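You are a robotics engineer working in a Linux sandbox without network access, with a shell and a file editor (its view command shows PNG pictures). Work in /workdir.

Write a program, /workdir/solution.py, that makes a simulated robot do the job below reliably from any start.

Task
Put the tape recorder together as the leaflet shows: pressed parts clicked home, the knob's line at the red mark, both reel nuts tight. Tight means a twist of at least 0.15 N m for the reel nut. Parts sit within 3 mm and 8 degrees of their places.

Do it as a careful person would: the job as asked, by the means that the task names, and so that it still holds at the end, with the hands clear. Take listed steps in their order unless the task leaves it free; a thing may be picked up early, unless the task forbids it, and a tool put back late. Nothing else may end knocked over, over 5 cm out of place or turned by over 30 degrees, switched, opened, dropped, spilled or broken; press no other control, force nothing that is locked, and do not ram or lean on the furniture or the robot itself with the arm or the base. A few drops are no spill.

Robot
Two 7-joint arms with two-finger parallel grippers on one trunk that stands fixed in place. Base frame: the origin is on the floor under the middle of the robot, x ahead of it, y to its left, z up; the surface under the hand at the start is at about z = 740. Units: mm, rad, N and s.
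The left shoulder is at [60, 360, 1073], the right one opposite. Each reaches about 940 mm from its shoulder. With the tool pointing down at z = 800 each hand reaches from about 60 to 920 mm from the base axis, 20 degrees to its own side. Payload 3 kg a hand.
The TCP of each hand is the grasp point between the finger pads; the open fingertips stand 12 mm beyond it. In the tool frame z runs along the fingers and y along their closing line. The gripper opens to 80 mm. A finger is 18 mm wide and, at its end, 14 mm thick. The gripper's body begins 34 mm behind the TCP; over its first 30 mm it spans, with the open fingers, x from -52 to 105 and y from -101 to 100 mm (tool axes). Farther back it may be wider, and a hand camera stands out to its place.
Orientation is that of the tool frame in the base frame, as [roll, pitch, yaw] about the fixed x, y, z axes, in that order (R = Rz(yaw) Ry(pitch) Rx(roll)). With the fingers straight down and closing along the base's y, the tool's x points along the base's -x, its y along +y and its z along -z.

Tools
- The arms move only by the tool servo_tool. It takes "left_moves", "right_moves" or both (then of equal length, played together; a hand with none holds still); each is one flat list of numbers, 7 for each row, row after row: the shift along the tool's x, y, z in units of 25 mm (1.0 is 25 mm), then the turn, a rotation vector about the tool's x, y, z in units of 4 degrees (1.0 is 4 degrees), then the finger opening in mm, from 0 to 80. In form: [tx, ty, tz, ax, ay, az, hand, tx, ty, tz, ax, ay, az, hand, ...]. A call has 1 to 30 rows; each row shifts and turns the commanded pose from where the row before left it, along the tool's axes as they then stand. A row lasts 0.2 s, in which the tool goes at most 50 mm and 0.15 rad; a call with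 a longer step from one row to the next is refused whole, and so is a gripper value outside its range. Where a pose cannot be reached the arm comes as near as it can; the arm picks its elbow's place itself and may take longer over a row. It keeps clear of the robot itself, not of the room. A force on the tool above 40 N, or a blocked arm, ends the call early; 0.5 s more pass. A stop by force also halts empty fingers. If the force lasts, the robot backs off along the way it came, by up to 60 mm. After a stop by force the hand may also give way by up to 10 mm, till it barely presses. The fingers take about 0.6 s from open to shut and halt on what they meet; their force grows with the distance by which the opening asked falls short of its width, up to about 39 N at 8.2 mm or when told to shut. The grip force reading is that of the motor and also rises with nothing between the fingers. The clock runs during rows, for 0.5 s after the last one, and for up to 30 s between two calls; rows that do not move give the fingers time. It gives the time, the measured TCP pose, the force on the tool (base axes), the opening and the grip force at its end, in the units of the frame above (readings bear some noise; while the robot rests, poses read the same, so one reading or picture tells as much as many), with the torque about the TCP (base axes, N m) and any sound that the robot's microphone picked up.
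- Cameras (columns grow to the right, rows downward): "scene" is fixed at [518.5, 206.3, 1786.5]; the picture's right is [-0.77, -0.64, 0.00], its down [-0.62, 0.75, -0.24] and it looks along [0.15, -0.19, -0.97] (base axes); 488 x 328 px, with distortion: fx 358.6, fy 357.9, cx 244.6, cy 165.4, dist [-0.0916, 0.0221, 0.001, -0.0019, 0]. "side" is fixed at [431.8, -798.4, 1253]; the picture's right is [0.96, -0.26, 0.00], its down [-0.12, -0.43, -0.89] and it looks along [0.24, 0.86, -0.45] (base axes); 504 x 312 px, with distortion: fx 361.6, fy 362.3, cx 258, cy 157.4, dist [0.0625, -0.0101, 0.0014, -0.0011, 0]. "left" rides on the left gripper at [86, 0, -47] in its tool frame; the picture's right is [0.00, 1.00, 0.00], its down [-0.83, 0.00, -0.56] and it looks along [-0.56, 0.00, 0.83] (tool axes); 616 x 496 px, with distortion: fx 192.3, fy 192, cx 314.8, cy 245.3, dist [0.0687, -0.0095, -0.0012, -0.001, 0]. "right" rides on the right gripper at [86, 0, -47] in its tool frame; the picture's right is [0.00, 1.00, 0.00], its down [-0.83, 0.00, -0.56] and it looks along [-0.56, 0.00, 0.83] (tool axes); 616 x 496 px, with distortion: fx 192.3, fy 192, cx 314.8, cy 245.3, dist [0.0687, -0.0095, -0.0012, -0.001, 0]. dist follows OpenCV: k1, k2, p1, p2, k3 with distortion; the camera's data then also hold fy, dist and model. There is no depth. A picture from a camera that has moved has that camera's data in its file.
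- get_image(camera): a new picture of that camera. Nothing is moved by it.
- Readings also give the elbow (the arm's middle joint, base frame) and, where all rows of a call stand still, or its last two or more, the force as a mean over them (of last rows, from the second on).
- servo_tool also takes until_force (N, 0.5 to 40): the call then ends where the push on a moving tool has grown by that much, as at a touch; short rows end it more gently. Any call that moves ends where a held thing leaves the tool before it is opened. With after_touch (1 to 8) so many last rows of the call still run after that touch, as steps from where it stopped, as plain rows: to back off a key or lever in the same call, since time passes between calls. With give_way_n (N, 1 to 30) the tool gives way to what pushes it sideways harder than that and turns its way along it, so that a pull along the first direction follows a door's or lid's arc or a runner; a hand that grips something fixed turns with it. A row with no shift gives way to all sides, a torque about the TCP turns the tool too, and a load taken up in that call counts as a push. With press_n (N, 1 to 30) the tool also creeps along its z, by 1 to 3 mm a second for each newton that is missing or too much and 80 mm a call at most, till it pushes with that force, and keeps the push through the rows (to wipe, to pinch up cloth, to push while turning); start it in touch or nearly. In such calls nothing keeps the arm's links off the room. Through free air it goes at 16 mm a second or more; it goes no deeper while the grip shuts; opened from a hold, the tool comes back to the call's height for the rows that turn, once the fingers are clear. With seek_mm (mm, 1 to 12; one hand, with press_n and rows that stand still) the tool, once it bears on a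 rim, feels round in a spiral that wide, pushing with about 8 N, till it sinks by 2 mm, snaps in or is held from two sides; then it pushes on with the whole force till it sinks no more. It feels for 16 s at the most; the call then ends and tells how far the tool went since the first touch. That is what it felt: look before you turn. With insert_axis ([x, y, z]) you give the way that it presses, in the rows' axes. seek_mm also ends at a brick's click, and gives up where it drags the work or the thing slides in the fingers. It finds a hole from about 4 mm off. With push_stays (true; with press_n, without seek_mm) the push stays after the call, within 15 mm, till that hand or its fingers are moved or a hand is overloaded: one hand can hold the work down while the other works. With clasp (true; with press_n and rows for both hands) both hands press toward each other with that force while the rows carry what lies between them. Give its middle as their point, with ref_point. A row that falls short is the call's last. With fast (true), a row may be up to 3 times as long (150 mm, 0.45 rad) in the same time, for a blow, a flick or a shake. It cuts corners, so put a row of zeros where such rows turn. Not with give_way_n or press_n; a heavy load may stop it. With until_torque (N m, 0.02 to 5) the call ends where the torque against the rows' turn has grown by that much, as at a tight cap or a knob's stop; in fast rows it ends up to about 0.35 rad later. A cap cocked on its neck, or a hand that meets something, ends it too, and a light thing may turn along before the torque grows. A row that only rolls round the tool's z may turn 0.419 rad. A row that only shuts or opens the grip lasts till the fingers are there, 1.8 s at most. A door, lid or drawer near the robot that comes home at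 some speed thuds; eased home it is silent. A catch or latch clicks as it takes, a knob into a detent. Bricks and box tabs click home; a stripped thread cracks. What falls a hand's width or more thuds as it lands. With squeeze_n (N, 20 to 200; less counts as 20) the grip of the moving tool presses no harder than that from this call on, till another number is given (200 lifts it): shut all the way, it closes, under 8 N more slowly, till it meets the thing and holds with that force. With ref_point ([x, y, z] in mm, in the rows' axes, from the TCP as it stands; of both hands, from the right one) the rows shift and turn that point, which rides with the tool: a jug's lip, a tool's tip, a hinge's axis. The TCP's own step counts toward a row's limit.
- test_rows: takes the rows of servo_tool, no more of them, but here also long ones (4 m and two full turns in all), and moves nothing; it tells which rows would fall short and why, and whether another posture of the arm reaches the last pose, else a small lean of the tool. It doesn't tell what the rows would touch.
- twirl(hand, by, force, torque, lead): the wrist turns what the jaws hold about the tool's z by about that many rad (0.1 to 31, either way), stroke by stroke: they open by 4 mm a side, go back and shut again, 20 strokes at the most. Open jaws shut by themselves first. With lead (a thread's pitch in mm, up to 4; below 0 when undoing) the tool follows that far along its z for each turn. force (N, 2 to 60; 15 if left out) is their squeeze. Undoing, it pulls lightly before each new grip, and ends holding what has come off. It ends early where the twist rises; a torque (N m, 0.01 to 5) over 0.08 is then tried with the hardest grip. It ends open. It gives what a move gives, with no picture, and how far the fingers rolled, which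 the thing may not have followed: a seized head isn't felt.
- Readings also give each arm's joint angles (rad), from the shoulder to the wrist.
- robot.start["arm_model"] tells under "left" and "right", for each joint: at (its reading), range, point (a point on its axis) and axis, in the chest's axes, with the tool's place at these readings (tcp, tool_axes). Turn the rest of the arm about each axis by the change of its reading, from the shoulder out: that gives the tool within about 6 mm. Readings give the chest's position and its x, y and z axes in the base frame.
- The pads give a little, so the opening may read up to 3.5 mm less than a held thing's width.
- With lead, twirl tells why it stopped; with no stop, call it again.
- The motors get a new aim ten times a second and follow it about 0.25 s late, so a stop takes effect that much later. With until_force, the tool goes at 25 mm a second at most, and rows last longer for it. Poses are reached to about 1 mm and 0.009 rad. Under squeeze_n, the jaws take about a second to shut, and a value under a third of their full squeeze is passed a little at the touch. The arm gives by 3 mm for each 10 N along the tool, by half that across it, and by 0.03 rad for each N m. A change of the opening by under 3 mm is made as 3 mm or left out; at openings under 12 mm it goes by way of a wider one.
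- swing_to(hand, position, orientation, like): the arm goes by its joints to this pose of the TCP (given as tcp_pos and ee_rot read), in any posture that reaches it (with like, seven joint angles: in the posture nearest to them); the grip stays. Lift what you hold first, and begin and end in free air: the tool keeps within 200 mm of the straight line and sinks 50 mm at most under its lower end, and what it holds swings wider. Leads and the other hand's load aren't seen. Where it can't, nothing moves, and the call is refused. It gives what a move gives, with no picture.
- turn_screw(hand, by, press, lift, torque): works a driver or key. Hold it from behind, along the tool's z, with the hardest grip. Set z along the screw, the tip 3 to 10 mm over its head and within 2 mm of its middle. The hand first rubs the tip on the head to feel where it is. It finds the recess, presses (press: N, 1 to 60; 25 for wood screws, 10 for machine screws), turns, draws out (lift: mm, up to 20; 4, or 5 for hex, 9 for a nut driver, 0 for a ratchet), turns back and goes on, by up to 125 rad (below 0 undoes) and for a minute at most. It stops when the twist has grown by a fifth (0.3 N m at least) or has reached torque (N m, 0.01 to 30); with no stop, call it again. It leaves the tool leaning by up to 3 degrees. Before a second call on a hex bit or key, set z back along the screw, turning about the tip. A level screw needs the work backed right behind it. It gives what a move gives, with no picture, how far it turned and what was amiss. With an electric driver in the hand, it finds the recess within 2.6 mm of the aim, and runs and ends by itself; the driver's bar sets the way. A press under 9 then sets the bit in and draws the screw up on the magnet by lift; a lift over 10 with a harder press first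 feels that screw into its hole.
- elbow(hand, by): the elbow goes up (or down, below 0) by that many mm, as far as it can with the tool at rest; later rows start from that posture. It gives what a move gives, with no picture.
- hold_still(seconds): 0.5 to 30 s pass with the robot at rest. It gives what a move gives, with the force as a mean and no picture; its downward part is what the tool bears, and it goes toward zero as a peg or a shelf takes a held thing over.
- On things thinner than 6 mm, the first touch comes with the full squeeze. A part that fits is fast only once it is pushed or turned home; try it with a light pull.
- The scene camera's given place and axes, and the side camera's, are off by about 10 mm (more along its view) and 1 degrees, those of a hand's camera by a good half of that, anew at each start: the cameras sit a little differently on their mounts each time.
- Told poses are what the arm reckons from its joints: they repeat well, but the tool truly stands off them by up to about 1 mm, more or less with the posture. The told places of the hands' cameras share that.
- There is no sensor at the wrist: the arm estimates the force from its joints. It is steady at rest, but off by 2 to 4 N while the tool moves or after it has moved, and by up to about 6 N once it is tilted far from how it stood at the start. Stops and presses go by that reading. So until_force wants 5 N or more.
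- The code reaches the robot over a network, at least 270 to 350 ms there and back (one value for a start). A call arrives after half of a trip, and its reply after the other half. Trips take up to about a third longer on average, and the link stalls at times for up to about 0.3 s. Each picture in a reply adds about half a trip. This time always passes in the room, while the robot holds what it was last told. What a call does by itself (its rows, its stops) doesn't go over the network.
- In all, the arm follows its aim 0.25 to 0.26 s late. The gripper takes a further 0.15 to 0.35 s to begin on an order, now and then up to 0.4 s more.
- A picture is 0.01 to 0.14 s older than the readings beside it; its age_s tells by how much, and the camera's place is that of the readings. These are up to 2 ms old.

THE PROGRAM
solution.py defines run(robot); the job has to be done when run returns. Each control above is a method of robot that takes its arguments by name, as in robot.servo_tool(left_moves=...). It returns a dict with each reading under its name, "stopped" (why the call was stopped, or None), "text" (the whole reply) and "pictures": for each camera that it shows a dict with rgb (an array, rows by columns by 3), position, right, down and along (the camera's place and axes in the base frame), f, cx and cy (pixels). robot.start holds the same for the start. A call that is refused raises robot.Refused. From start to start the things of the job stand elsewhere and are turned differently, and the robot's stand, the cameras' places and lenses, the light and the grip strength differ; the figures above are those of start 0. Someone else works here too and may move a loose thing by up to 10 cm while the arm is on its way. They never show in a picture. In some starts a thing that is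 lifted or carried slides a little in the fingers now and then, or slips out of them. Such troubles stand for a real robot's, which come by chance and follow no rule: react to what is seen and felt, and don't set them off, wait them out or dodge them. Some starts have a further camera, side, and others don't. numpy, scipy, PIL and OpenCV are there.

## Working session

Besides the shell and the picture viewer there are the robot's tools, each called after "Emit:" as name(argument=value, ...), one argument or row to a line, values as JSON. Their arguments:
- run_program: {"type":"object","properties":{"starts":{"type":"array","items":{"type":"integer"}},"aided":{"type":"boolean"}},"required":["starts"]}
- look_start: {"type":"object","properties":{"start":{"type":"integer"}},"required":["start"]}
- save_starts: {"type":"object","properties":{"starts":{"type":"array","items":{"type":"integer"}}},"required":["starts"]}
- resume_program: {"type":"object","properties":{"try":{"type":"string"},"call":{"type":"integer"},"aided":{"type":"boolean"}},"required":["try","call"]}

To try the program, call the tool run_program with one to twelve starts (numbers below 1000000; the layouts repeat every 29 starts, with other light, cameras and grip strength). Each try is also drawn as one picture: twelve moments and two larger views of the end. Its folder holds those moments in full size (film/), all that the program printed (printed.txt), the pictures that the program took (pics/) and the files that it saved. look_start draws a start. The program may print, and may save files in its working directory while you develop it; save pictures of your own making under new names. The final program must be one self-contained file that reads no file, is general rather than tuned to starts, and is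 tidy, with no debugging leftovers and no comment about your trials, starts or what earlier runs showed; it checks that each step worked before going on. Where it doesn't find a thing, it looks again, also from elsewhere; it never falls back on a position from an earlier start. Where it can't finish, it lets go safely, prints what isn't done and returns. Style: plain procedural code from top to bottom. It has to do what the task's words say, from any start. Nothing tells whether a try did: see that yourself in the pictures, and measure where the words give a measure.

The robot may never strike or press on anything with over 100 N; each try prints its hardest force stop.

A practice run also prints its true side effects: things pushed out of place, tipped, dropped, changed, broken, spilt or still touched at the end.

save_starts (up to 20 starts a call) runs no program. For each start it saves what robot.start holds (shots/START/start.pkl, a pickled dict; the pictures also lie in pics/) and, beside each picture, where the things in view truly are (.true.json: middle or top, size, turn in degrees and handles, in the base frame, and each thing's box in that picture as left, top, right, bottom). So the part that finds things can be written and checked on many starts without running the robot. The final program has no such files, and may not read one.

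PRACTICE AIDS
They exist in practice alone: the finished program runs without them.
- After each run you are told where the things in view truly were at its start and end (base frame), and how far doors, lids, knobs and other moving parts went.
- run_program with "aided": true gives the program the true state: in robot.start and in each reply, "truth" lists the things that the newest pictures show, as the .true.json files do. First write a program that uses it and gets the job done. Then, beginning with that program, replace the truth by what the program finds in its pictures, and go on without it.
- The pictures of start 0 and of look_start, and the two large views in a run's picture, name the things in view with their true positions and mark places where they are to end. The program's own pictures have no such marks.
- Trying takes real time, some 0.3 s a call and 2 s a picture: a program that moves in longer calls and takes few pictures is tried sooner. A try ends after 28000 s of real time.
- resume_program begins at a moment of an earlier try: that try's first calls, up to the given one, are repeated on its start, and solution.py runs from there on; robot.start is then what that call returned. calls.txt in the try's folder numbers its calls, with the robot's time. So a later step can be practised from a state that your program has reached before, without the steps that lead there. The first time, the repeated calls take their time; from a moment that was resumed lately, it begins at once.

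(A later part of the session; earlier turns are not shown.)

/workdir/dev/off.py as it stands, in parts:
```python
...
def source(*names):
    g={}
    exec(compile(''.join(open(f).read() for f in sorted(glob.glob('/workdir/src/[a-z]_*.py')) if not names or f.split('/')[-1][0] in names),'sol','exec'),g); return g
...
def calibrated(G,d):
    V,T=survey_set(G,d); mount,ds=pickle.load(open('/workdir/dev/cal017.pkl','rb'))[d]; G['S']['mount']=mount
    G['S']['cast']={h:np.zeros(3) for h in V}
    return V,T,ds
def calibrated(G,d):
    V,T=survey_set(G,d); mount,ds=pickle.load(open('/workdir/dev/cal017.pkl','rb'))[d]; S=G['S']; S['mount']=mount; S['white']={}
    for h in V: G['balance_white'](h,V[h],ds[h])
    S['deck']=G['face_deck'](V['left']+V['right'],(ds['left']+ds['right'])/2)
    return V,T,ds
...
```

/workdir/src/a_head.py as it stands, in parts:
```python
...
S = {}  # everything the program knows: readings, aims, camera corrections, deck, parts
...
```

```bash
cd /workdir && sed -n 26,175p src/f_job.py; cat dev/v3.py dev/off.py
```

```text
def deck_goal():
    """Where the deck has to stand for the arms to reach all its sites from straight above."""
    goal = np.array([max(S['edge'] + 160, 680), S['deck'][1], wrap(90, S['deck'][2], 180)])
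    sites = np.array([site['uv'] for site in S['sites']])
    while goal[0] > S['edge'] + 125 and np.min([np.linalg.norm(from_deck(goal, sites) - SHOULDER[h][:2], axis=1) for h in HANDS], 0).max() > 775:
        goal[0] -= 5
    return goal


def in_lane(part, goal):
    radius = KINDS[part['kind']][2] / 2
    swept = min(deck_gap(S['deck'] + share * (goal - S['deck']), part['pose'][:2]) for share in np.linspace(0.1, 1, 10))
    return swept < radius + 8 or part['kind'] not in REELS and deck_gap(goal, part['pose'][:2]) < 56


def give_sites():
    """Pairs like parts and like sites from left to right."""
    for kind in KINDS:
        parts = sorted((p for p in S['parts'] if p['kind'] == kind), key=lambda p: p['pose'][1])
        sites = sorted((s for s in S['sites'] if s['kind'] == kind), key=lambda s: from_deck(S['deck'], s['uv'])[1])
        for part, site in zip(parts, sites):
            part['site'], site['part'] = site, part


def look_round(stations, middle_y):
    """Both hands take pictures from mirrored stations (x, y from the middle, z, yaw)."""
    views = {hand: [] for hand in HANDS}
    for x, y, z, yaw in stations:
        goals = {hand: (within_reach(hand, (x, middle_y + SIDE[hand] * y, z), 0, 0, 5), SIDE[hand] * yaw, 0) for hand in HANDS}
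        if not travel_both(goals, 80):
            raise RuntimeError('the arms were stopped while looking round')
        for hand in HANDS:
            views[hand].append(look(hand))
    return views


def find_deck():
    """Finds the deck, and from it the true seat and the colour cast of each hand's camera."""
    start = S['robot'].start
    rough = search_deck([make_view(c, p, start) for c, p in start['pictures'].items() if c != 'side'])
    if rough is None:
        rough = search_deck(sum(look_round([(700, 200, 1100, 0), (700, 200, 1100, -60)], 0).values(), []))
    if rough is None:
        raise RuntimeError('the deck is not in sight')
    for stations in (SURVEY, SECOND_SURVEY):
        views = look_round(stations, rough[1])
        guesses = {hand: search_deck(views[hand]) for hand in HANDS}
        if any(guess is None for guess in guesses.values()):
            continue
        fits = {hand: calibrate(hand, [(views[hand], guesses[hand])], (18, 8, 3, 2)) for hand in HANDS}
        left, right = (fits[hand][0][0] for hand in HANDS)
        if max(error for _, error in fits.values()) < 0.5 and np.linalg.norm(left[:2] - right[:2]) < 6:
            S['deck'] = face_deck(views['left'] + views['right'], left)
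            S['survey'] = {hand: (views[hand], fits[hand][0][0]) for hand in HANDS}
            for hand in HANDS:
                balance_white(hand, *S['survey'][hand])
            return views['left'] + views['right']
    raise RuntimeError('the deck could not be measured')


def find_parts(views):
    for attempt in range(2):
        S['parts'], y = [], S['deck'][1]
        for kind, (number, *_) in KINDS.items():
            found = find_kind(kind, views, (480, y - 440), (1000, y + 440), S['parts'], number=number)
            S['parts'] += [dict(kind=kind, pose=pose, floor=TABLE_Z, lean=0) for score, pose in found if score > 0.3]
            note('found', kind, [(round(s, 2), p.round(1)) for s, p in found])
        if len(S['parts']) == len(S['sites']):
            return views
        if attempt == 0:
            views = views + sum(look_round(SECOND_SURVEY, y).values(), [])
    raise RuntimeError('not all parts were found')


def confirm(part, view):
    """Refines a part's pose if a close view shows it about where it is thought to be."""
    kind, pose, floor = part['kind'], part['pose'], part['floor']
    seen, support = fit_outline(kind, [view], pose, floor, (6, 3, 2))
    turn = wrap(read_heading(kind, [view], seen, floor) - pose[2], 0, PERIOD[kind]) if support > 0.55 and kind in PERIOD else 0
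    note('confirm', kind, round(support, 2), (seen - pose)[:2].round(1), round(turn, 1), truth_error(part, np.r_[seen[:2], pose[2] + turn]))
    if support < 0.55 or kind in REELS and abs(turn) > 9:
        return False
    part['pose'] = np.r_[seen[:2], pose[2] + (0 if kind in REELS else turn)]  # a reel's spokes are read better from above
    return True


def look_over(hand, xy, yaw, z=900):
    """A picture with the camera about over a place, as far as the arm reaches."""
    yaw = middle_yaw(hand, xy) + np.clip(wrap(yaw - middle_yaw(hand, xy)), -140, 140)
    travel(hand, within_reach(hand, at_height(xy + 50 * heading(yaw), z), yaw, 0, 3), yaw, 0, 80)
    return look(hand)


def nearer_hand(xy):
    return min(HANDS, key=lambda hand: np.linalg.norm(xy - SHOULDER[hand][:2]))


def find_near(part, views, span, floor):
    """The best (score, pose) for an upright part within a span of its last place."""
    xy = part['pose'][:2]
    others = [p for p in S['parts'] if p is not part and p['floor'] == floor]
    low, high = np.maximum(xy - span, (S['edge'] - 10, -650)), np.minimum(xy + span, (1020, 650))
    return (find_kind(part['kind'], views, low, high, others, floor) + [(0, None)])[0]


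def find_again(part):
    """Looks for a part that is no longer where it was: round that place first, then all over the table."""
    xy, kind = part['pose'][:2], part['kind']
    hand = nearer_hand(xy)
    views = [look_over(hand, xy, middle_yaw(hand, xy) + turn, 920) for turn in (60, -60)]
    for span in (150, 600):
        if span > 150:
            views += sum(look_round(SECOND_SURVEY, S['deck'][1]).values(), [])
        score, pose = find_near(part, views, span, TABLE_Z)
        note('again', kind, round(score, 2), pose, '' if pose is None else truth_error(part, pose))
        if score > 0.45:
            part.update(pose=pose, floor=TABLE_Z, unmoved=np.linalg.norm(pose[:2] - xy) < 3)
            return
    raise RuntimeError(f'the {kind} is lost')


def is_held(hold):
    return abs(grip_width(hold['hand']) - hold['width']) < 3.2


def back_out(hold, by=30):
    hand = hold['hand']
    ease_off(hand)
    set_grip(hand, hold['opening'])
    S['held'] = None
    go(hand, S['aim'][hand]['place'] + [0, 0, by], step=12)
    correct_aim(hand, 0.3)


def grasp(part, hold):
    """Comes down on a part from just above it and shuts the fingers; tells whether they hold it."""
    hand = hold['hand']
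    place = at_height(part['pose'][:2] + turned(hold['offset'], part['pose'][2]), hold['place'][2])
    go(hand, place + [0, 0, 26], wrap(part['pose'][2] + hold['turn'] + hold['skew'], S['aim'][hand]['yaw']))
    if lower(hand, place[2] + 1.5, 10):
        settle(hand, place[:2])
        lower(hand, place[2] + S['aim'][hand]['place'][2] - tcp(hand)[2], 10)
    if tcp(hand)[2] < place[2] + 2.5:
        set_grip(hand, 0)
        if is_held(hold):
            hold.update(rise=tcp(hand)[2] - part['floor'], start=part['pose'][:2], start_yaw=S['aim'][hand]['yaw'], floor=part['floor'])
            S['held'] = part, hold
            note('took', part['kind'], 'miss', (tcp(hand) - place).round(1), 'w', grip_width(hand))
from off import *
G=source(*'abcdef'); S=G['S']; ims=[]; cand={**pickle.load(open('cand0.pkl','rb'))}
def draw(goal,moves):
    y0=S['deck'][1]; im=np.full((560,900,3),255,np.uint8); P=lambda p:(int(450-(p[1]-y0)),int(1030-p[0]))
    for s in S['spots']:
        if s[2]>0: cv2.circle(im,P(s),2,(200,230,245),-1)
    for p in S['room'][np.argsort(S['room'][:,2])]: cv2.circle(im,P(p),2,(255-int((p[2]-750)*3),0,int((p[2]-750)*3)),-1)
    for d in (S['deck'],goal): cv2.polylines(im,[np.int32([P(G['from_deck'](d,np.array(c)*G['CASE'])) for c in ((1,1),(1,-1),(-1,-1),(-1,1))])],True,(0,0,0))
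    for p in S['parts']:
        for q in G['part_points'](p): cv2.circle(im,P(q),1,(0,120,0),-1)
    for a,b in moves: cv2.arrowedLine(im,P(a),P(b),(0,0,255),1,tipLength=0.03)
    return cv2.resize(im,None,fx=.56,fy=.56,interpolation=cv2.INTER_AREA)
for d in sorted(glob.glob('/workdir/runs/017_*'))[int(sys.argv[1]):int(sys.argv[2])]:
    V,T,ds=calibrated(G,d); views=V['left']+V['right']; t0=time.time()
    S['parts']=[dict(kind=t['name'],floor=740.,pose=np.array([*t['centre'][:2],t['yaw']+(90 if t['name'] in('speed knob',*G['REELS']) else 0)])) for t in T if t['name'] in G['KINDS']]
    G['map_room'](views); S['sites']=G['leaflet'](); G['give_sites'](); goal=G['deck_goal'](); moves=[]; out=''
    for p in sorted([p for p in S['parts'] if G['in_lane'](p,goal)],key=lambda p:-G['KINDS'][p['kind']][2]):
        pl=G['plan_shift'](p,p['site'],[S['deck'],goal])
        if pl: moves.append((p['pose'].copy(),pl['end'])); p['pose']=np.r_[pl['end'],pl['end_heading']]; out+=' %s%d'%(pl['hand'][0],pl['pitch'])
        else: out+=' NONE:'+p['kind']
    ims.append(draw(goal,moves)); S['deck']=goal; out+=' t%.0f |'%(time.time()-t0)
    for s in S['sites']:
        p=s['part']; s['over']=[q for q in S['parts'] if q['floor']>740 and q['kind']=='head block' and s['kind']=='head cover']; pl=G['plan_mount'](p,s)
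        if not pl:
            sh=G['plan_shift'](p,s,[goal]); out+=' ['+p['kind']+(' %s%d]'%(sh['hand'][0],sh['pitch']) if sh else ' NONE]')
            if sh: p['pose']=np.r_[sh['end'],sh['end_heading']]; pl=G['plan_mount'](p,s)
        if pl: out+=' %s%.0f'%(pl['hand'][0],pl['room'])
        p.update(pose=np.r_[G['from_deck'](goal,s['uv']),pl['end_heading'] if pl else 0],floor=s['seat'])
    print(d.split('start')[1],S['edge'],goal,len(S['room']),out,'t%.0f'%(time.time()-t0),flush=True)
sheet(ims,3,f'm{sys.argv[1]}.png')
import sys,glob,json,pickle,time,re
sys.path.insert(0,'/workdir/dev')
def source(*names):
    g={}
    exec(compile(''.join(open(f).read() for f in sorted(glob.glob('/workdir/src/[a-z]_*.py')) if not names or f.split('/')[-1][0] in names),'sol','exec'),g); return g
import numpy as np, cv2
from scipy.spatial.transform import Rotation
np.set_printoptions(precision=2,suppress=True,linewidth=200)
def picture(f):
    c=json.load(open(f[:-4]+'.json')); c['rgb']=cv2.imread(f)[:,:,::-1].copy(); return c
def truth(n):
    th={}
    for f in glob.glob(f'/workdir/shots/{n%29}/pics/*.true.json'):
        for t in json.load(open(f))['things']: th[(t['name'],tuple(t['centre']))]=t
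    return list(th.values())
def survey_set(G,d):
    S=G['S']; log=pickle.load(open(d+'/log.pkl','rb')); S['mount']={h:np.zeros(6) for h in G['HANDS']}; S['shift']={}
    V={}; st=pickle.load(open(f"/workdir/shots/{d.split('start')[-1]}/start.pkl",'rb'))
    for h in G['HANDS']:
        V[h]=[G['make_view'](h,picture(f),r) for f,r in zip(sorted(glob.glob(d+f'/pics/*_{h}.png')),[st]+[e['r1'] for e in log])]
    return V,truth(int(d.split('start')[-1]))
def calibrated(G,d):
    V,T=survey_set(G,d); mount,ds=pickle.load(open('/workdir/dev/cal017.pkl','rb'))[d]; G['S']['mount']=mount
    G['S']['cast']={h:np.zeros(3) for h in V}
    return V,T,ds
def calibrated(G,d):
    V,T=survey_set(G,d); mount,ds=pickle.load(open('/workdir/dev/cal017.pkl','rb'))[d]; S=G['S']; S['mount']=mount; S['white']={}
    for h in V: G['balance_white'](h,V[h],ds[h])
    S['deck']=G['face_deck'](V['left']+V['right'],(ds['left']+ds['right'])/2)
    return V,T,ds
def overlay(G,v,kind,pose,floor,half=40,z=4,reach=3,points=None):
    c=G['project'](v,np.r_[pose[:2],floor+8]); x0,y0=(c-half).astype(int)
    im=np.clip(v['rgb'][:,:,::-1]/150,0,1.7)**0.7*170; im=cv2.warpAffine(im.astype(np.uint8),np.float32([[z,0,-x0*z],[0,z,-y0*z]]),(int(2*half*z),int(2*half*z)),flags=cv2.INTER_CUBIC)
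    e=G['outline_edges'](v,G['hull_points'](kind) if points is None else points,pose,floor,G['KINDS'][kind][1],reach)
    if e:
        for p,q,s in zip(G['project'](v,G['placed'](e[0],pose,floor)),e[1],e[3]):
            cv2.circle(im,tuple(((p-[x0,y0])*z).round().astype(int)),1,(0,0,255),-1); cv2.circle(im,tuple(((q-[x0,y0])*z).round().astype(int)),1,(255,255,0) if s>.5 else (255,0,0),-1)
    return im
def sheet(ims,cols,f='/workdir/dev/m.png'):
    ims=list(ims)
    while len(ims)%cols: ims.append(ims[0]*0)
    cv2.imwrite(f,np.vstack([np.hstack(ims[i:i+cols]) for i in range(0,len(ims),cols)]))
def run_views(G,d):
    """views of a dev run, in order; each carries 'rec'"""
    recs=[]
    with open(d+'/views.pkl','rb') as f:
        while True:
            try: recs.append(pickle.load(f))
            except EOFError: break
    files=sorted([f for f in glob.glob(d+'/pics/*.png') if re.search(r'/(\d+)_(left|right)\.png$',f)],key=lambda f:int(f.split('/')[-1].split('_')[0]))
    files=files[len(files)-len(recs):]
    for r,f in zip(recs,files):
        assert r['camera'] in f.split('/')[-1],(f,r['camera']); r['file']=f
    return recs
def load_view(G,r):
    S=G['S']; S['mount']=dict(r['mount']); S['white']=dict(r['white']); S['deck']=r['deck']; S['decks']=r['decks']
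    return G['make_view'](r['camera'],picture(r['file']),r['now'])
def true_pose(G,t):
    k=t['name']; c=np.array(t['centre'][:2],float)+(4.5*G['heading'](t['yaw']+90) if k=='head block' else 0)
    return np.r_[c,t['yaw']+(90 if k in ('speed knob',*G['REELS']) else 0)]
```

```bash
cd /workdir && cat src/b_cam.py src/c_parts.py
```

```text
# ---------------------------------------------------------------- cameras

CAMERA_SEAT = np.array([86, 0, -47.3])


def make_view(camera, picture, readings):
    """A picture with its told pose and, for a hand's camera, the pose and opening of that hand."""
    view = dict(camera=camera, told=np.array(picture['position'], float), dist=np.array(picture['dist'], float),
                axes=np.array([picture['right'], picture['down'], picture['along']], float),
                K=np.array([[picture['f'], 0, picture['cx']], [0, picture['fy'], picture['cy']], [0, 0, 1]]),
                rgb=cv2.GaussianBlur(picture['rgb'].astype(np.float32), (0, 0), 0.7) + 6)
    if camera in HANDS:
        view['tcp'], view['tool'] = tool_pose(camera, readings)
        view['opening'] = readings[camera + '_grip_width']
        view['told'] = view['tcp'] + view['tool'] @ CAMERA_SEAT
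    return view


def tool_pose(hand, readings):
    return np.array(readings[hand + '_tcp_pos'], float), Rotation.from_euler('xyz', readings[hand + '_ee_rot']).as_matrix()


def camera_pose(view, mount=None):
    if view['camera'] not in HANDS:
        return view['told'], view['axes']
    mount = S['mount'][view['camera']] if mount is None else mount
    place = view['told'] + mount[:3] @ view['axes']
    return place, Rotation.from_rotvec(mount[3:] / 100).as_matrix().T @ view['axes']


def project(view, points):
    """Pixels of points; those far outside the field of view get a place off the picture."""
    place, axes = camera_pose(view)
    q = (np.asarray(points, float) - place) @ axes.T
    ahead = q[..., 2] > 0.4 * np.linalg.norm(q, axis=-1)
    x, y = (np.where(ahead, q[..., i] / np.maximum(q[..., 2], 1e-6), -2.4) for i in (0, 1))
    k1, k2, p1, p2, k3 = view['dist']
    r2 = x * x + y * y
    scale = np.where(ahead, 1 + r2 * (k1 + r2 * (k2 + r2 * k3)), 1)
    bent = np.stack([x * scale + 2 * p1 * x * y + p2 * (r2 + 2 * x * x), y * scale + p1 * (r2 + 2 * y * y) + 2 * p2 * x * y], -1)
    return bent * np.diag(view['K'])[:2] + view['K'][:2, 2]


def sight_lines(view, pixels):
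    flat = cv2.undistortPointsIter(np.asarray(pixels, float).reshape(-1, 1, 2), view['K'], view['dist'], None, None, (3, 40, 1e-8))
    return np.c_[flat.reshape(-1, 2), np.ones(len(flat))]


def in_sight(view, points):
    """Whether points lie in the picture and are not hidden by the hand's own fingers or body."""
    pixels = project(view, points)
    seen = ((pixels > 2) & (pixels < np.array(view['rgb'].shape[1::-1]) - 3)).all(-1)
    if view['camera'] in HANDS:
        eye, q = ((p - view['tcp']) @ view['tool'] for p in (camera_pose(view)[0], points))
        crossing = eye + (q - eye) * ((eye[0] - 11) / np.maximum(eye[0] - q[..., :1], 1e-6))
        aside, ahead = np.abs(crossing[..., 1]) - view['opening'] / 2, crossing[..., 2]
        hidden = (ahead < 16) & (aside > -1.5) & (aside < 20 + 1.3 * np.maximum(-3 - ahead, 0)) | (ahead < -25)
        seen &= ~((q[..., 0] < 11) & hidden)
    return seen


def sample(image, pixels):
    flat = pixels.reshape(-1, 2).astype(np.float32)
    flat = np.concatenate([flat, np.zeros((-len(flat) % 1000, 2), np.float32)]).reshape(-1, 1000, 2)
    values = cv2.remap(image, flat, None, cv2.INTER_LINEAR, borderMode=cv2.BORDER_REPLICATE)
    return values.reshape(-1, *image.shape[2:])[:pixels[..., 0].size].reshape(pixels.shape[:-1] + image.shape[2:])


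def grid(low, high, step):
    return np.stack(np.meshgrid(*(np.arange(a, b + step / 2, step) for a, b in zip(low, high)), indexing='ij'), -1)


# ---------------------------------------------------------------- the deck

def search_deck(views):
    """Rough pose (x, y, heading of u) of the grey plate anywhere in front of the robot, or None."""
    step = 5.0
    cells = grid((400, -600), (1200, 600), step)
    total, count = np.zeros(cells.shape[:2], np.float32), np.zeros(cells.shape[:2], np.float32)
    for view in views:
        log = np.log(sample(view['rgb'], project(view, at_height(cells, DECK_Z))))
        seen = in_sight(view, at_height(cells, DECK_Z))
        if not seen.any():
            continue
        warmth = log[..., 0] - log[..., 2]
        plate = (warmth < np.percentile(warmth[seen], 80) - 0.3) & (log[..., 2] > np.percentile(log[..., 2][seen], 98) - 0.5)
        total += seen * (2.0 * plate - 1)
        count += seen
    evidence = total / (count + 0.5)
    best = (0.35, None)
    for angle in np.arange(-180, 0, 3.0):
        out = np.max(np.abs(turned(grid((-210, -210), (210, 210), step), -angle)) - PLATE, axis=-1)
        inside, border = out < -5, (out > 5) & (out < 30)
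        score = cv2.filter2D(evidence, -1, (inside / inside.sum() - border / border.sum()).astype(np.float32) / 2)
        if score.max() > best[0]:
            best = (score.max(), np.r_[cells.reshape(-1, 2)[score.argmax()], angle])
    return best[1]


def plate_edges(view, deck, reach):
    """Points of the plate's edges within reach pixels of where they should be: sight line, axis, side, pixels per mm."""
    found = []
    for axis in (0, 1):
        for side in (-1, 1):
            uv = np.zeros((int(PLATE[1 - axis] / 2) - 2, 2))
            uv[:, 1 - axis] = np.linspace(6 - PLATE[1 - axis], PLATE[1 - axis] - 6, len(uv))
            uv[:, axis] = side * PLATE[axis]
            spots = [at_height(from_deck(deck, uv + d), DECK_Z) for d in (0, np.eye(2)[1 - axis], side * np.eye(2)[axis])]
            here, along, out = (project(view, p) for p in spots)
            seen = in_sight(view, spots[0]) & in_sight(view, spots[2])
            if not seen.any():
                continue
            here, along, out = here[seen], (along - here)[seen], (out - here)[seen]
            normal = along[:, ::-1] * [1, -1] / np.linalg.norm(along, axis=1)[:, None]
            gain = (normal * out).sum(1)
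            normal *= np.sign(gain)[:, None]
            steps = np.arange(-reach - 2, reach + 2.1, 0.25)
            profile = sample(view['rgb'], here[:, None] + steps[:, None] * normal[:, None]) @ [-0.5, 0, 1]
            fall = profile[:, :-8] - profile[:, 8:]
            peak = fall[:, 4:-4].argmax(1) + 4
            before, top, after = (fall[np.arange(len(peak)), peak + k] for k in (-3, 0, 3))
            good = (top > 10) & (top > before) & (top > after)
            if good.any():
                offset = steps[peak + 4] + 0.375 * (before - after) / np.minimum(before - 2 * top + after, -1e-6)
                lines = sight_lines(view, (here + offset[:, None] * normal)[good])
                found.append(np.c_[lines, np.tile([axis, side], (len(lines), 1)), np.abs(gain[good])])
    return np.concatenate(found) if found else np.zeros((0, 6))


def edge_errors(view, edges, deck, mount):
    place, axes = camera_pose(view, mount)
    rays = edges[:, :3] @ axes
    uv = to_deck(deck, place[:2] + rays[:, :2] * ((DECK_Z - place[2]) / rays[:, 2])[:, None])
    axis = edges[:, 3].astype(int)
    return (uv[np.arange(len(uv)), axis] * edges[:, 4] - PLATE[axis]) * edges[:, 5]


def calibrate(hand, sets, reaches):
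    """Fits the camera's true seat on the hand to sets of (views, deck pose); gives the deck poses and the median error."""
    x = np.concatenate([S['mount'][hand]] + [deck for _, deck in sets])
    for reach in reaches:
        edges = [(6 + 3 * i, view, plate_edges(view, x[6 + 3 * i:9 + 3 * i], reach))
                 for i, (views, _) in enumerate(sets) for view in views]

        def errors(x):
            return np.concatenate([edge_errors(view, e, x[i:i + 3], x[:6]) for i, view, e in edges] + [x[:6] / 30])

        fit = least_squares(errors, x, loss='cauchy', f_scale=max(0.4, reach / 8))
        x = fit.x
        S['mount'][hand] = x[:6]
    return x[6:].reshape(-1, 3), np.median(np.abs(fit.fun))


def fit_deck(views, deck, reaches):
    """Refines a deck pose; gives None unless edges of both directions bear it out."""
    for reach in reaches:
        edges = [(view, plate_edges(view, deck, reach)) for view in views]

        def errors(x, start=deck):
            return np.concatenate([edge_errors(view, e, x, None) for view, e in edges] + [(x - start) * [0.02, 0.02, 0.05]])

        fit = least_squares(errors, deck, loss='cauchy', f_scale=max(0.4, reach / 8))
        deck = fit.x
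    axis = np.concatenate([e[:, 3] for _, e in edges])[np.abs(fit.fun[:-3]) < 0.6]
    return deck if min((axis == 0).sum(), (axis == 1).sum()) >= 15 else None


def balance_white(hand, views, deck):
    """The grey plate gives the camera's colour cast and its level of brightness."""
    spots = at_height(from_deck(deck, grid(20 - PLATE, PLATE - 20, 10).reshape(-1, 2)), DECK_Z)
    rgb = np.concatenate([sample(v['rgb'], project(v, spots))[in_sight(v, spots)] for v in views])
    S['white'][hand] = (np.median(rgb / rgb[:, 1:2], 0) * np.percentile(rgb[:, 1], 75)).astype(np.float32)


def face_deck(views, deck):
    """The plate's outline fits both ways round; the red mark tells front from back."""
    def redness(pose):
        spots = at_height(from_deck(pose, RED_MARK + grid((-4, -4), (4, 4), 1).reshape(-1, 2)), DECK_Z)
        colours = [sample(v['rgb'], project(v, spots)) for v in views if in_sight(v, spots).all()]
        return max([np.ptp(np.log(c[:, 0] / c[:, 1])) for c in colours], default=0.15)

    return max((deck, deck + [0, 0, 180]), key=redness)


# ---------------------------------------------------------------- the parts

# Hues as (log red/green, log green/blue) under white light.
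HUES = (('wood', 0.18, 0.30), ('plain', 0.04, 0.02), ('brass', 0.26, 0.85), ('orange', 0.60, 0.75), ('orange', 0.60, 0.40),
        ('red', 1.05, 0.08), ('red', 0.55, 0.02), ('green', -0.46, 0.33), ('blue', -0.50, -0.56),
        ('other', -0.8, -0.1), ('other', 0.4, -0.7), ('other', 0.2, 1.45))

# Mixes of red, green and blue that fall off at a part's outline and that shadows on the table hardly change.
CONTRAST = dict(green=(-1, 1.2, 0), orange=(1, -0.7, -0.7), black=(-0.6, -0.3, 0), brass=(0.3, 0.4, -1.2),
                plain=(-0.6, 0, 0.6), red=(0.85, -1, 0), blue=(-0.7, 0, 1))

KINDS = {  # number, hue, length, width, height
    'full reel': (1, 'red', 126, 126, 11.5),
    'empty reel': (1, 'blue', 126, 126, 11.5),
    'reel platter': (2, 'black', 54, 54, 10),
    'head cover': (1, 'orange', 55, 29, 24),
    'head block': (1, 'green', 47, 12, 19),  # its top; the heads stand out 10 mm in front of that
    'pinch roller': (1, 'black', 28, 28, 14),
    'speed knob': (1, 'black', 22, 22, 16),
    'reel nut': (2, 'plain', 26, 26, 16),
    'guide roller': (2, 'brass', 18, 18, 14),
    'roller cap': (3, 'plain', 14, 14, 11.5),
}
GLOSSY = ('head block', 'reel nut')  # their sides mirror the table, so only the top is looked for
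NUT_FACE = 22.4
BOXES = ('head block', 'head cover')
REELS = ('full reel', 'empty reel')
PERIOD = {'head block': 360, 'speed knob': 360, 'head cover': 180, 'full reel': 120, 'empty reel': 120}  # the others look alike all round


def hue_mask(view, hue):
    if 'hues' not in view:
        log = np.log(cv2.GaussianBlur(view['rgb'], (0, 0), 0.6) / S['white'][view['camera']])
        a, b = log[..., 0] - log[..., 1], log[..., 1] - log[..., 2]
        view['hues'] = np.argmin([(a - ha) ** 2 + (b - hb) ** 2 for _, ha, hb in HUES], 0).astype(np.uint8)
        view['dark'] = -log[..., 1]
    return view['dark'] if hue == 'dark' else np.float32([name == hue for name, _, _ in HUES])[view['hues']]


def behind_deck(view, points):
    place = camera_pose(view)[0]
    hidden = np.zeros(points.shape[:-1], bool)
    for z in (DECK_Z - 40, DECK_Z - 20, DECK_Z - 1):
        share = (z - points[..., 2:]) / (place[2] - points[..., 2:])
        through = points[..., :2] + share * (place[:2] - points[..., :2])
        hidden |= (share[..., 0] > 0) & (np.abs(to_deck(S['deck'], through)) < CASE).all(-1)
    return hidden


def survey_maps(views, cells, heights, hues):
    """Per cell and hue, how surely an upright piece of that hue spans the given heights there; nearer views count more."""
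    maps = {name: np.zeros(cells.shape[:-1], np.float32) for name in (*hues, 'weight')}
    for view in views:
        points = [at_height(cells, z) for z in heights]
        pixels = [project(view, p) for p in points]
        weight = in_sight(view, points[0]) * in_sight(view, points[-1]) * ~behind_deck(view, points[0])
        weight = weight * (250 / np.linalg.norm(points[0] - view['told'], axis=-1)) ** 4
        for hue in hues:
            maps[hue] += weight * np.min([sample(hue_mask(view, hue), p) for p in pixels], 0)
        maps['weight'] += weight
    return {name: m if name == 'weight' else m / (maps['weight'] + 1e-6) for name, m in maps.items()}


def mean_over(image, mask):
    return cv2.filter2D(image, -1, (mask / mask.sum()).astype(np.float32))


def match_kind(kind, views, cells, floor):
    """Score (0 to 1) and heading of an upright part of this kind at each cell."""
    _, hue, length, width, height = KINDS[kind]
    step = cells[1, 0, 0] - cells[0, 0, 0]
    length = NUT_FACE if kind == 'reel nut' else length
    heights = [floor + height] if kind in ('roller cap', *GLOSSY, *REELS) else [floor + 1, floor + height]
    maps = survey_maps(views, cells, heights, {hue, 'dark', 'wood', 'plain', 'brass'})
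    span = step * np.ceil((length * 0.6 + 10) / step)
    local = grid((-span, -span), (span, span), step)
    radius, sector = np.linalg.norm(local, axis=-1), bearing(local.T).T // 45 % 8
    best, headings = np.zeros(cells.shape[:2], np.float32), np.zeros(cells.shape[:2])
    for angle in np.arange(0, 180, 7.5) if kind in BOXES else [0]:
        out = np.max(np.abs(turned(local, -angle)) - [length / 2, width / 2], -1) if kind in BOXES else radius - length / 2
        inside, border = out < -1.5, (out > 1.5) & (out < 7)
        if kind in REELS:
            inside &= (radius > 55) | (radius < 20)
        if kind == 'pinch roller':
            inside &= radius > 7.5
        darker = mean_over(maps['dark'], inside) - np.sort([mean_over(maps['dark'], border & (sector == k)) for k in range(8)], 0)[5]
        if hue == 'black':
            hub = np.minimum(3 * mean_over(maps['brass'], radius < 6.5), 1)
            score = np.clip(darker / 0.7, 0, 1) * np.minimum(0.3 + 2 * mean_over(maps['plain'], inside), 1)
            score *= 0.4 + 0.6 * (hub if kind == 'pinch roller' else 1 - hub)
        else:
            score = mean_over(maps[hue], inside) * (1 - mean_over(maps[hue], border)) ** 2
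            score *= darker < 0.3 if hue == 'plain' else 1.2 if kind in BOXES else 1
        if kind == 'head block':
            score *= np.minimum(0.4 + 4 * mean_over(maps['plain'], border & (np.abs(turned(local, -angle)[..., 0]) < 20)), 1)
        score *= (0.5 + 0.5 * mean_over(maps['wood'], border)) * (maps['weight'] > 0.01)
        headings[score > best] = angle
        best = np.maximum(best, score)
    return best, headings


def hull_points(kind):
    """Corner points of a part that stands upright at the origin; a block's heads are on its -y side."""
    _, _, length, width, height = KINDS[kind]
    if kind in BOXES:
        rim = grid((-1, -1), (1, 1), 2).reshape(-1, 2) * [length / 2, width / 2]
    else:
        rim = heading(np.arange(0, 360, 10)).T * length / 2
    if kind == 'reel nut':
        return np.concatenate([at_height(rim * NUT_FACE / length, height), at_height(rim * 0.95, height - 3.4)])
    return np.concatenate([at_height(rim, z) for z in ([height] if kind in GLOSSY else [0, height])])


def placed(points, pose, floor):
    return at_height(pose[:2] + turned(points[:, :2], pose[2]), floor + points[:, 2])


def pixels_per_mm(view, point):
    place, axes = camera_pose(view)
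    return view['K'][0, 0] / max((point - place) @ axes[2], 50)


def outline_edges(view, points, pose, floor, hue, reach):
    """Along a part's outline in a view: its own points, the nearest edges' pixels, their normals per mm and their strengths."""
    pixels = project(view, placed(points, pose, floor))
    if in_sight(view, placed(points, pose, floor)).mean() < 0.3 or pixels.min() < -200:
        return None
    corners = cv2.convexHull(pixels.astype(np.float32), returnPoints=False)[:, 0]
    corners = np.r_[corners, corners[0]]
    run = np.r_[0, np.cumsum(np.linalg.norm(np.diff(pixels[corners], axis=0), axis=1))]
    along = np.linspace(0, run[-1], 72, endpoint=False)
    own = np.stack([np.interp(along, run, points[corners, i]) for i in range(3)], 1)
    world = placed(own, pose, floor)
    here = project(view, world)
    normal = (np.roll(here, -1, 0) - np.roll(here, 1, 0))[:, ::-1] * [1, -1]
    normal /= np.linalg.norm(normal, axis=1)[:, None] * np.sign(((here - here.mean(0)) * normal).sum())
    zoom = np.clip(0.8 * pixels_per_mm(view, world.mean(0)), 1, 2)
    steps = np.arange(-reach - 2, reach + 2.1, 0.25)
    rgb = sample(view['rgb'], here[:, None] + zoom * steps[:, None] * normal[:, None]) / S['white'][view['camera']]
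    profile = rgb @ CONTRAST[hue] / (rgb[..., 1] if hue == 'plain' else np.percentile(rgb[:, -1, 1], 70))
    fall = profile[:, :-8] - profile[:, 8:]
    peak = (fall * np.exp(-(steps[4:-4] / (1.5 * reach)) ** 2))[:, 4:-4].argmax(1) + 4
    before, top, after = (fall[np.arange(len(peak)), peak + k] for k in (-3, 0, 3))
    offset = steps[peak + 4] + np.clip(0.375 * (before - after) / np.minimum(before - 2 * top + after, -1e-6), -1, 1)
    strength = np.clip(top / 0.06 - 0.3, 0, 1) * (top > before) * (top > after)
    seen = in_sight(view, world) & ~behind_deck(view, world + [0, 0, 2])
    edges = own, here + zoom * offset[:, None] * normal, normal / zoom, strength
    return [e[seen] for e in edges] if seen.sum() > 20 else None


def fit_outline(kind, views, pose, floor, reaches=(5, 3, 2)):
    """Moves a pose till the part's outline lies on the edges in the views; also gives the share of the outline that does."""
    points, hue = hull_points(kind), KINDS[kind][1]
    views = sorted(views, key=lambda v: np.linalg.norm(v['told'] - [*pose[:2], floor]))
    for reach in reaches:
        edges = [(v, *e) for v in views if (e := outline_edges(v, points, pose, floor, hue, reach))][:4]
        if not edges:
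            return pose.copy(), 0.0
        views, strength = [e[0] for e in edges], np.concatenate([e[4] for e in edges])

        def misses(x):
            # x[3] is the width by which blur seems to swell or shrink the outline
            return np.concatenate([((project(v, placed(own, x, floor)) - at) * normal).sum(1) + x[3] for v, own, at, normal, _ in edges])

        start = np.r_[pose, 0]
        stiffness = [0.05, 0.05, 0.02 if kind in BOXES else 10, 1.5]
        x = least_squares(lambda x: np.r_[misses(x) * strength, (x - start) * stiffness], start, loss='cauchy', f_scale=reach / 4).x
        pose = x[:3]
    return pose, float(np.mean(strength * (np.abs(misses(x * [1, 1, 1, 0.5])) < 1.2)))


def spoke_heading(kind, views, centre, floor):
    cells = centre + np.arange(40, 50)[:, None, None] * heading(np.arange(360)).T
    maps = survey_maps(views, cells, [floor + 1, floor + KINDS[kind][4]], {KINDS[kind][1]})
    values, seen = maps[KINDS[kind][1]].mean(0), (maps['weight'] > 0.01).all(0)
    folded = (values * seen).reshape(3, 120).sum(0) / np.maximum(seen.reshape(3, 120).sum(0), 1)
    return np.degrees(np.angle(folded @ np.exp(3j * np.radians(np.arange(120))))) / 3


def line_heading(views, centre, floor):
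    """The heading of the pale line on the knob's top: the bar that matches it best, wherever it may start."""
    z = floor + KINDS['speed knob'][4]
    views = [v for v in views if in_sight(v, at_height(centre, z))]
    view = min(views, key=lambda v: np.linalg.norm(v['told'] - at_height(centre, z)))

    def contrast(angles, shifts):
        bar = grid((2, -2.2), (8.5, 2.2), 0.55)[:, [0, 4, 8]]
        spots = np.array([[centre + turned(bar + [0, shift], angle) for shift in shifts] for angle in angles])
        shade = sample(hue_mask(view, 'dark'), project(view, at_height(spots, z)))
        return (np.exp(-shade) @ [-0.5, 1, -0.5]).mean(-1)

    rough = np.arange(0, 360, 5)[contrast(np.arange(0, 360, 5), [0]).argmax()]
    angles, shifts = rough + np.arange(-20, 20.1, 0.5), np.arange(-1.5, 1.6, 0.1)
    scores = contrast(angles, shifts)
    return angles[(scores / scores.max() - (shifts / 10) ** 2).max(1).argmax()]


def read_heading(kind, views, pose, floor):
    """The heading of a reel's spoke, of the knob's line, or of the block's length with its heads on the right."""
    if kind in REELS:
        return spoke_heading(kind, views, pose[:2], floor)
    if kind == 'speed knob':
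        return line_heading(views, pose[:2], floor)
    if kind == 'head block':
        spots = pose[:2] + turned(grid((-20, -10), (20, 10), 2)[:, [0, -1]], pose[2])
        maps = survey_maps(views, spots, [floor + KINDS[kind][4] - 3], {'plain', 'dark'})
        chrome = maps['plain'].mean(0) + 3 * maps['dark'].std(0)
        return pose[2] + (180 if chrome[1] > chrome[0] else 0)
    return pose[2]


def find_kind(kind, views, low, high, others, floor=TABLE_Z, number=1):
    """The likeliest upright parts of a kind within a rectangle and clear of the others, best first, as (score, pose)."""
    _, _, length, width, _ = KINDS[kind]
    cells = grid(np.asarray(low) - length / 2 - 8, np.asarray(high) + length / 2 + 8, 2.0)
    score, headings = match_kind(kind, views, cells, floor)
    score[~((cells >= low) & (cells <= high)).all(-1)] = 0
    for other in others:
        score[np.linalg.norm(cells - other['pose'][:2], axis=-1) < (width + KINDS[other['kind']][3]) / 2 - 4] = 0
    found = []
    while len(found) < number + 2 and score.max() > 0.15:
        at = np.unravel_index(score.argmax(), score.shape)
        pose = np.r_[cells[at], headings[at]]
        pose[2] = read_heading(kind, views, pose, floor)
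        pose, support = fit_outline(kind, views, pose, floor)
        pose[2] = read_heading(kind, views, pose, floor)
        found.append((float(np.sqrt(score[at] * support)), pose))
        score[np.linalg.norm(cells - cells[at], axis=-1) < width * 0.9] = 0
    return sorted(found, key=lambda f: -f[0])[:number]
```

```bash
cd /workdir/dev && sed -i "s/floor=740.,pose=/floor=740.,lean=0,pose=/; s/p\['pose'\]=np.r_\[pl\['end'\],pl\['end_heading'\]\]/p['pose']=np.r_[pl['end'],pl['end_yaw']-pl['turn']]/; s/p\['pose'\]=np.r_\[sh\['end'\],sh\['end_heading'\]\]/p['pose']=np.r_[sh['end'],sh['end_yaw']-sh['turn']]/" v3.py && time python v3.py 0 3 2>&1 | tail; cat > v7.py <<'E'
from off import *
G=source(*'abcdef'); S=G['S']
d=sorted(glob.glob('/workdir/runs/017_*'))[0]
V,T,ds=calibrated(G,d); views=V['left']+V['right']
S['parts']=[dict(kind=t['name'],floor=740.,lean=0,pose=np.array([*t['centre'][:2],t['yaw']+(90 if t['name'] in('speed knob',*G['REELS']) else 0)])) for t in T if t['name'] in G['KINDS']]
G['map_room'](views)
for p in S['parts']:
    if p['kind'] in G['REELS']: continue
    for lean in (180,90,-90):
        p['lean']=lean; t0=time.time(); h=G['plan_righting'](p,[S['deck']]); p['lean']=0
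        print(p['kind'],p['pose'],lean,h and (h['hand'],h['pitch'],h['end_pitch'],h['end'],round(h['yaw']),round(h['end_yaw'])),round(time.time()-t0,1))
E
python v7.py 2>&1 | tail -45
```

```text
1 545.0 [705.    27.04 -90.  ] 3370  l0 r0 r0 r0 l0 l0 t12 | r8 r8 r5 l16 l8 l15 r3 l8 r32 l12 r8 r10 l14 l23 r43 t14
10 545.0 [705.    78.91 -90.  ] 3523  r0 l0 r0 l0 r0 l0 l-30 t19 | l10 l11 r8 l13 l17 l8 [roller cap r-30] r7 l7 r9 l11 r28 [full reel r0] l14 l29 l16 r35 t28
19 545.0 [705.    19.71 -90.  ] 3149  r0 l0 r0 r0 l0 l0 r0 r0 t6 | r12 l8 r7 l29 l8 r12 r19 r9 r14 l8 r8 r33 l32 l30 r31 t8
reel platter [687. -28.  81.] 180 ('right', 18, -45, array([685.  , -27.96]), 21, 180) 0.0
reel platter [687. -28.  81.] 90 ('left', 0, 18, array([685.  , -27.96]), -9, 0) 0.0
reel platter [687. -28.  81.] -90 ('left', 18, -45, array([685.  , -27.96]), -9, -160) 0.0
guide roller [626. 254. -25.] 180 ('left', 18, -45, array([615.  , 237.04]), -25, -100) 0.1
guide roller [626. 254. -25.] 90 ('left', 18, -45, array([615.  , 237.04]), 65, -100) 0.1
guide roller [626. 254. -25.] -90 ('left', 18, -45, array([615.  , 237.04]), -115, -100) 0.1
reel platter [ 620. -167.  149.] 180 ('right', 18, -45, array([ 620.  , -167.96]), 29, 160) 0.0
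reel platter [ 620. -167.  149.] 90 ('left', 18, -45, array([ 620.  , -167.96]), -121, -200) 0.0
reel platter [ 620. -167.  149.] -90 ('right', 18, -45, array([ 620.  , -167.96]), 59, 160) 0.0
guide roller [ 564.  141. -174.] 180 ('left', 18, -45, array([600.  , 202.04]), -34, -180) 0.1
guide roller [ 564.  141. -174.] 90 ('left', 18, -45, array([600.  , 202.04]), -84, -180) 0.1
guide roller [ 564.  141. -174.] -90 ('right', 18, -45, array([600.  , 202.04]), 96, 180) 0.1
pinch roller [600. 316.  28.] 180 ('left', 18, -45, array([595.  , 317.04]), -62, -160) 0.1
pinch roller [600. 316.  28.] 90 ('left', -30, 18, array([600.  , 317.04]), -62, -60) 0.0
pinch roller [600. 316.  28.] -90 ('left', 18, -45, array([595.  , 317.04]), -62, -160) 0.1
reel nut [674. 248. 142.] 180 ('left', 18, -45, array([680.  , 227.04]), 2, -100) 0.1
reel nut [674. 248. 142.] 90 ('left', 18, -45, array([680.  , 227.04]), -128, -100) 0.1
reel nut [674. 248. 142.] -90 ('left', 18, -45, array([680.  , 227.04]), 52, -100) 0.1
reel nut [ 590. -270.  162.] 180 ('right', 18, -45, array([ 600.  , -267.96]), 52, 120) 0.0
reel nut [ 590. -270.  162.] 90 ('right', -45, 18, array([ 600.  , -267.96]), 72, 40) 0.0
reel nut [ 590. -270.  162.] -90 ('right', 18, -45, array([ 600.  , -267.96]), 72, 120) 0.0
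roller cap [697.  49. -88.] 180 ('left', 18, -45, array([720.  ,  62.04]), 2, -200) 0.1
roller cap [697.  49. -88.] 90 ('left', 18, -45, array([720.  ,  62.04]), 2, -200) 0.1
roller cap [697.  49. -88.] -90 ('left', 0, 18, array([675.  ,  47.04]), 2, 0) 0.1
roller cap [ 764. -174. -102.] 180 ('right', 18, -45, array([625.  , -87.96]), 28, 160) 0.7
roller cap [ 764. -174. -102.] 90 None 0.0
roller cap [ 764. -174. -102.] -90 None 0.0
roller cap [ 692. -224.  145.] 180 ('right', 18, -45, array([625.  , -87.96]), 65, 160) 1.0
roller cap [ 692. -224.  145.] 90 ('right', -30, 18, array([ 690.  , -222.96]), 55, -80) 0.0
roller cap [ 692. -224.  145.] -90 ('right', 18, -45, array([625.  , -87.96]), 55, 160) 1.0
head block [616. 112. -74.] 180 ('left', 18, -45, array([615.  , 112.04]), 16, -60) 0.0
head block [616. 112. -74.] 90 ('left', 18, -45, array([615.  , 112.04]), 16, -60) 0.0
head block [616. 112. -74.] -90 ('left', 18, -45, array([615.  , 112.04]), -164, -60) 0.0
head cover [ 726. -293. -157.] 180 ('right', 18, -45, array([ 725.  , -292.96]), -67, 160) 0.0
head cover [ 726. -293. -157.] 90 ('right', 18, -45, array([ 725.  , -292.96]), -67, 160) 0.0
head cover [ 726. -293. -157.] -90 ('right', -30, 18, array([ 715.  , -302.96]), -67, -40) 0.1
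speed knob [ 698. -167.  183.] 180 ('right', 18, -45, array([625.  , -87.96]), 43, 160) 0.5
speed knob [ 698. -167.  183.] 90 ('right', 0, 18, array([ 700.  , -167.96]), 93, 40) 0.0
speed knob [ 698. -167.  183.] -90 ('right', 0, -45, array([625.  , -87.96]), 93, 160) 0.5
real	0m51.706s
user	0m50.036s
sys	0m0.601s
```

Emit:
run_program(
  starts=[2,22,15,17],
  aided=true,
)

```text
start 2: the program ran to its end; ended at 1170 s after 469 calls; force stops 0; side effects: none; picture: runs/022_start2/film.png
truly, at the start (base frame, mm): tape recorder middle [858.0, -31.0, 792.0], turned -94.0 degrees; reel platter middle [612.0, 95.0, 745.0], turned 50.0 degrees; full reel middle [902.0, -296.0, 746.0], turned 3.0 degrees; guide roller middle [582.0, 185.0, 747.0], turned 104.0 degrees; reel platter middle [631.0, 5.0, 745.0], turned -62.0 degrees; empty reel middle [854.0, 265.0, 746.0], turned -92.0 degrees; guide roller middle [602.0, 263.0, 747.0], turned 146.0 degrees; pinch roller middle [742.0, 214.0, 747.0], turned 46.0 degrees; reel nut middle [664.0, 293.0, 748.0], turned -22.0 degrees; reel nut middle [621.0, -242.0, 748.0], turned 68.0 degrees; roller cap middle [805.0, -262.0, 746.0], turned 101.0 degrees; roller cap middle [711.0, -68.0, 746.0], turned -124.0 degrees; roller cap middle [733.0, -262.0, 746.0], turned 81.0 degrees; head block middle [704.0, 55.0, 749.0], turned 64.0 degrees; head cover middle [648.0, 206.0, 752.0], turned -5.0 degrees; speed knob middle [676.0, -127.0, 748.0], turned 55.0 degrees
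truly, at the end (base frame, mm): tape recorder middle [709.0, -29.0, 792.0], turned -90.0 degrees; reel platter middle [750.0, 43.0, 817.0], turned 79.0 degrees; full reel middle [751.0, 43.0, 828.0], turned 26.0 degrees; guide roller middle [582.0, 185.0, 747.0], turned 104.0 degrees; reel platter middle [750.0, -101.0, 817.0], turned -2.0 degrees; empty reel middle [750.0, -102.0, 828.0], turned -94.0 degrees; guide roller middle [602.0, 263.0, 747.0], turned 146.0 degrees; pinch roller middle [742.0, 214.0, 747.0], turned 46.0 degrees; reel nut middle [751.0, 43.0, 841.0], turned -44.0 degrees; reel nut middle [750.0, -101.0, 841.0], turned 49.0 degrees; roller cap middle [805.0, -262.0, 746.0], turned 101.0 degrees; roller cap middle [820.0, -235.0, 746.0], turned -24.0 degrees; roller cap middle [733.0, -262.0, 746.0], turned 81.0 degrees; head block middle [781.0, 179.0, 749.0], turned 7.0 degrees; head cover middle [648.0, 206.0, 752.0], turned -5.0 degrees; speed knob middle [770.0, -236.0, 748.0], turned 151.0 degrees

start 22: the program ran to its end; ended at 1209 s after 498 calls; force stops 0; side effects: none; picture: runs/022_start22/film.png
truly, at the start (base frame, mm): tape recorder middle [867.0, 68.0, 792.0], turned -93.0 degrees; reel platter middle [644.0, 194.0, 745.0], turned 92.0 degrees; full reel middle [776.0, -223.0, 746.0], turned 71.0 degrees; guide roller middle [636.0, 355.0, 747.0], turned -129.0 degrees; reel platter middle [650.0, 116.0, 745.0], turned 13.0 degrees; empty reel middle [785.0, 326.0, 746.0], turned -91.0 degrees; guide roller middle [624.0, -43.0, 747.0], turned -44.0 degrees; pinch roller middle [683.0, 358.0, 747.0], turned 156.0 degrees; reel nut middle [645.0, 298.0, 748.0], turned -121.0 degrees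; reel nut middle [592.0, -247.0, 748.0], turned -101.0 degrees; roller cap middle [606.0, 24.0, 746.0], turned 171.0 degrees; roller cap middle [809.0, -114.0, 746.0], turned 97.0 degrees; roller cap middle [632.0, -189.0, 746.0], turned -128.0 degrees; head block middle [581.0, 404.0, 749.0], turned 164.0 degrees; head cover middle [683.0, -12.0, 752.0], turned -31.0 degrees; speed knob middle [574.0, -63.0, 748.0], turned -40.0 degrees
truly, at the end (base frame, mm): tape recorder middle [708.0, 69.0, 792.0], turned -90.0 degrees; reel platter middle [749.0, 141.0, 817.0], turned 90.0 degrees; full reel middle [749.0, 140.0, 828.0], turned -89.0 degrees; guide roller middle [636.0, 355.0, 747.0], turned -129.0 degrees; reel platter middle [750.0, -3.0, 817.0], turned 102.0 degrees; empty reel middle [750.0, -4.0, 828.0], turned -94.0 degrees; guide roller middle [680.0, -181.0, 747.0], turned -54.0 degrees; pinch roller middle [683.0, 358.0, 747.0], turned 156.0 degrees; reel nut middle [750.0, 141.0, 841.0], turned -144.0 degrees; reel nut middle [750.0, -3.0, 841.0], turned -132.0 degrees; roller cap middle [691.0, 273.0, 746.0], turned 161.0 degrees; roller cap middle [810.0, -137.0, 746.0], turned 97.0 degrees; roller cap middle [632.0, -189.0, 746.0], turned -128.0 degrees; head block middle [581.0, 404.0, 749.0], turned 164.0 degrees; head cover middle [686.0, -133.0, 752.0], turned 90.0 degrees; speed knob middle [599.0, -211.0, 748.0], turned -40.0 degrees

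start 15: the program ran to its end; ended at 269 s after 112 calls; force stops 0; side effects: none; picture: runs/022_start15/film.png
truly, at the start (base frame, mm): tape recorder middle [862.0, 1.0, 792.0], turned -94.0 degrees; reel platter middle [678.0, 82.0, 745.0], turned 27.0 degrees; full reel middle [808.0, -279.0, 746.0], turned -118.0 degrees; guide roller middle [753.0, 233.0, 747.0], turned -54.0 degrees; reel platter middle [691.0, -150.0, 745.0], turned -92.0 degrees; empty reel middle [884.0, 258.0, 746.0], turned 177.0 degrees; guide roller middle [780.0, 293.0, 747.0], turned 54.0 degrees; pinch roller middle [628.0, 217.0, 747.0], turned 175.0 degrees; reel nut middle [642.0, 308.0, 748.0], turned -46.0 degrees; reel nut middle [632.0, -286.0, 748.0], turned -93.0 degrees; roller cap middle [700.0, 243.0, 746.0], turned 157.0 degrees; roller cap middle [683.0, -230.0, 746.0], turned -153.0 degrees; roller cap middle [625.0, -175.0, 746.0], turned -54.0 degrees; head block middle [592.0, 3.0, 749.0], turned 24.0 degrees; head cover middle [672.0, -31.0, 752.0], turned 83.0 degrees; speed knob middle [586.0, -53.0, 748.0], turned -48.0 degrees
truly, at the end (base frame, mm): 
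('TIP', part['kind'], 'pred', part['pose'], part['lean'], 'truth', t['centre'], t['yaw'], t['tilt'])
  File "solution.py", line 1442, in true_of
    return min([t for t in S['truth'] if t['name'] == kind], key=lambda t: np.hypot(*(xy - t['centre'][:2])))
ValueError: min() iterable argument is empty

start 17: the program ran to its end; ended at 565 s after 247 calls; force stops 0; side effects: tr cap2 is still touched; picture: runs/022_start17/film.png
truly, at the start (base frame, mm): tape recorder middle [868.0, 9.0, 792.0], turned -87.0 degrees; reel platter middle [691.0, 157.0, 745.0], turned -43.0 degrees; full reel middle [844.0, -281.0, 746.0], turned -101.0 degrees; guide roller middle [615.0, 286.0, 747.0], turned 1.0 degrees; reel platter middle [640.0, -47.0, 745.0], turned -102.0 degrees; empty reel middle [874.0, 251.0, 746.0], turned -99.0 degrees; guide roller middle [690.0, 256.0, 747.0], turned -101.0 degrees; pinch roller middle [566.0, 356.0, 747.0], turned 164.0 degrees; reel nut middle [747.0, 258.0, 748.0], turned -14.0 degrees; reel nut middle [728.0, -248.0, 748.0], turned -100.0 degrees; roller cap middle [593.0, -276.0, 746.0], turned 161.0 degrees; roller cap middle [603.0, -139.0, 746.0], turned 167.0 degrees; roller cap middle [666.0, -266.0, 746.0], turned -141.0 degrees; head block middle [682.0, 80.0, 749.0], turned 8.0 degrees; head cover middle [600.0, 105.0, 752.0], turned -72.0 degrees; speed knob middle [632.0, 20.0, 748.0], turned -65.0 degrees
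truly, at the end (base frame, mm): tape recorder middle [868.0, 9.0, 792.0], turned -87.0 degrees; reel platter middle [691.0, 157.0, 745.0], turned -43.0 degrees; full reel middle [844.0, -281.0, 746.0], turned -101.0 degrees; guide roller middle [615.0, 286.0, 747.0], turned 1.0 degrees; reel platter middle [640.0, -47.0, 745.0], turned -102.0 degrees; empty reel middle [874.0, 251.0, 746.0], turned -99.0 degrees; guide roller middle [690.0, 256.0, 747.0], turned -101.0 degrees; pinch roller middle [603.0, 261.0, 747.0], turned 116.0 degrees; reel nut middle [747.0, 258.0, 748.0], turned -14.0 degrees; reel nut middle [771.0, -212.0, 748.0], turned 68.0 degrees; roller cap middle [612.0, -281.0, 746.0], turned 108.0 degrees; roller cap middle [819.0, 41.0, 889.0], turned 134.0 degrees; roller cap middle [666.0, -266.0, 746.0], turned -141.0 degrees; head block middle [682.0, 80.0, 749.0], turned 8.0 degrees; head cover middle [593.0, 104.0, 752.0], turned -90.0 degrees; speed knob middle [632.0, 20.0, 748.0], turned -65.0 degrees
h, floor + (18 if tips else 10)):
           ~~~~~^^^^^^^^^^^^^^^^^^^^^^^^^^^^^^^^^^^^^^^^^^^^^^^^^^^^^^^^^^
  File "solution.py", line 1128, in carry
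    raise RuntimeError(f"the arm was stopped with the {part['kind']} in the hand")
RuntimeError: the arm was stopped with the roller cap in the hand
```

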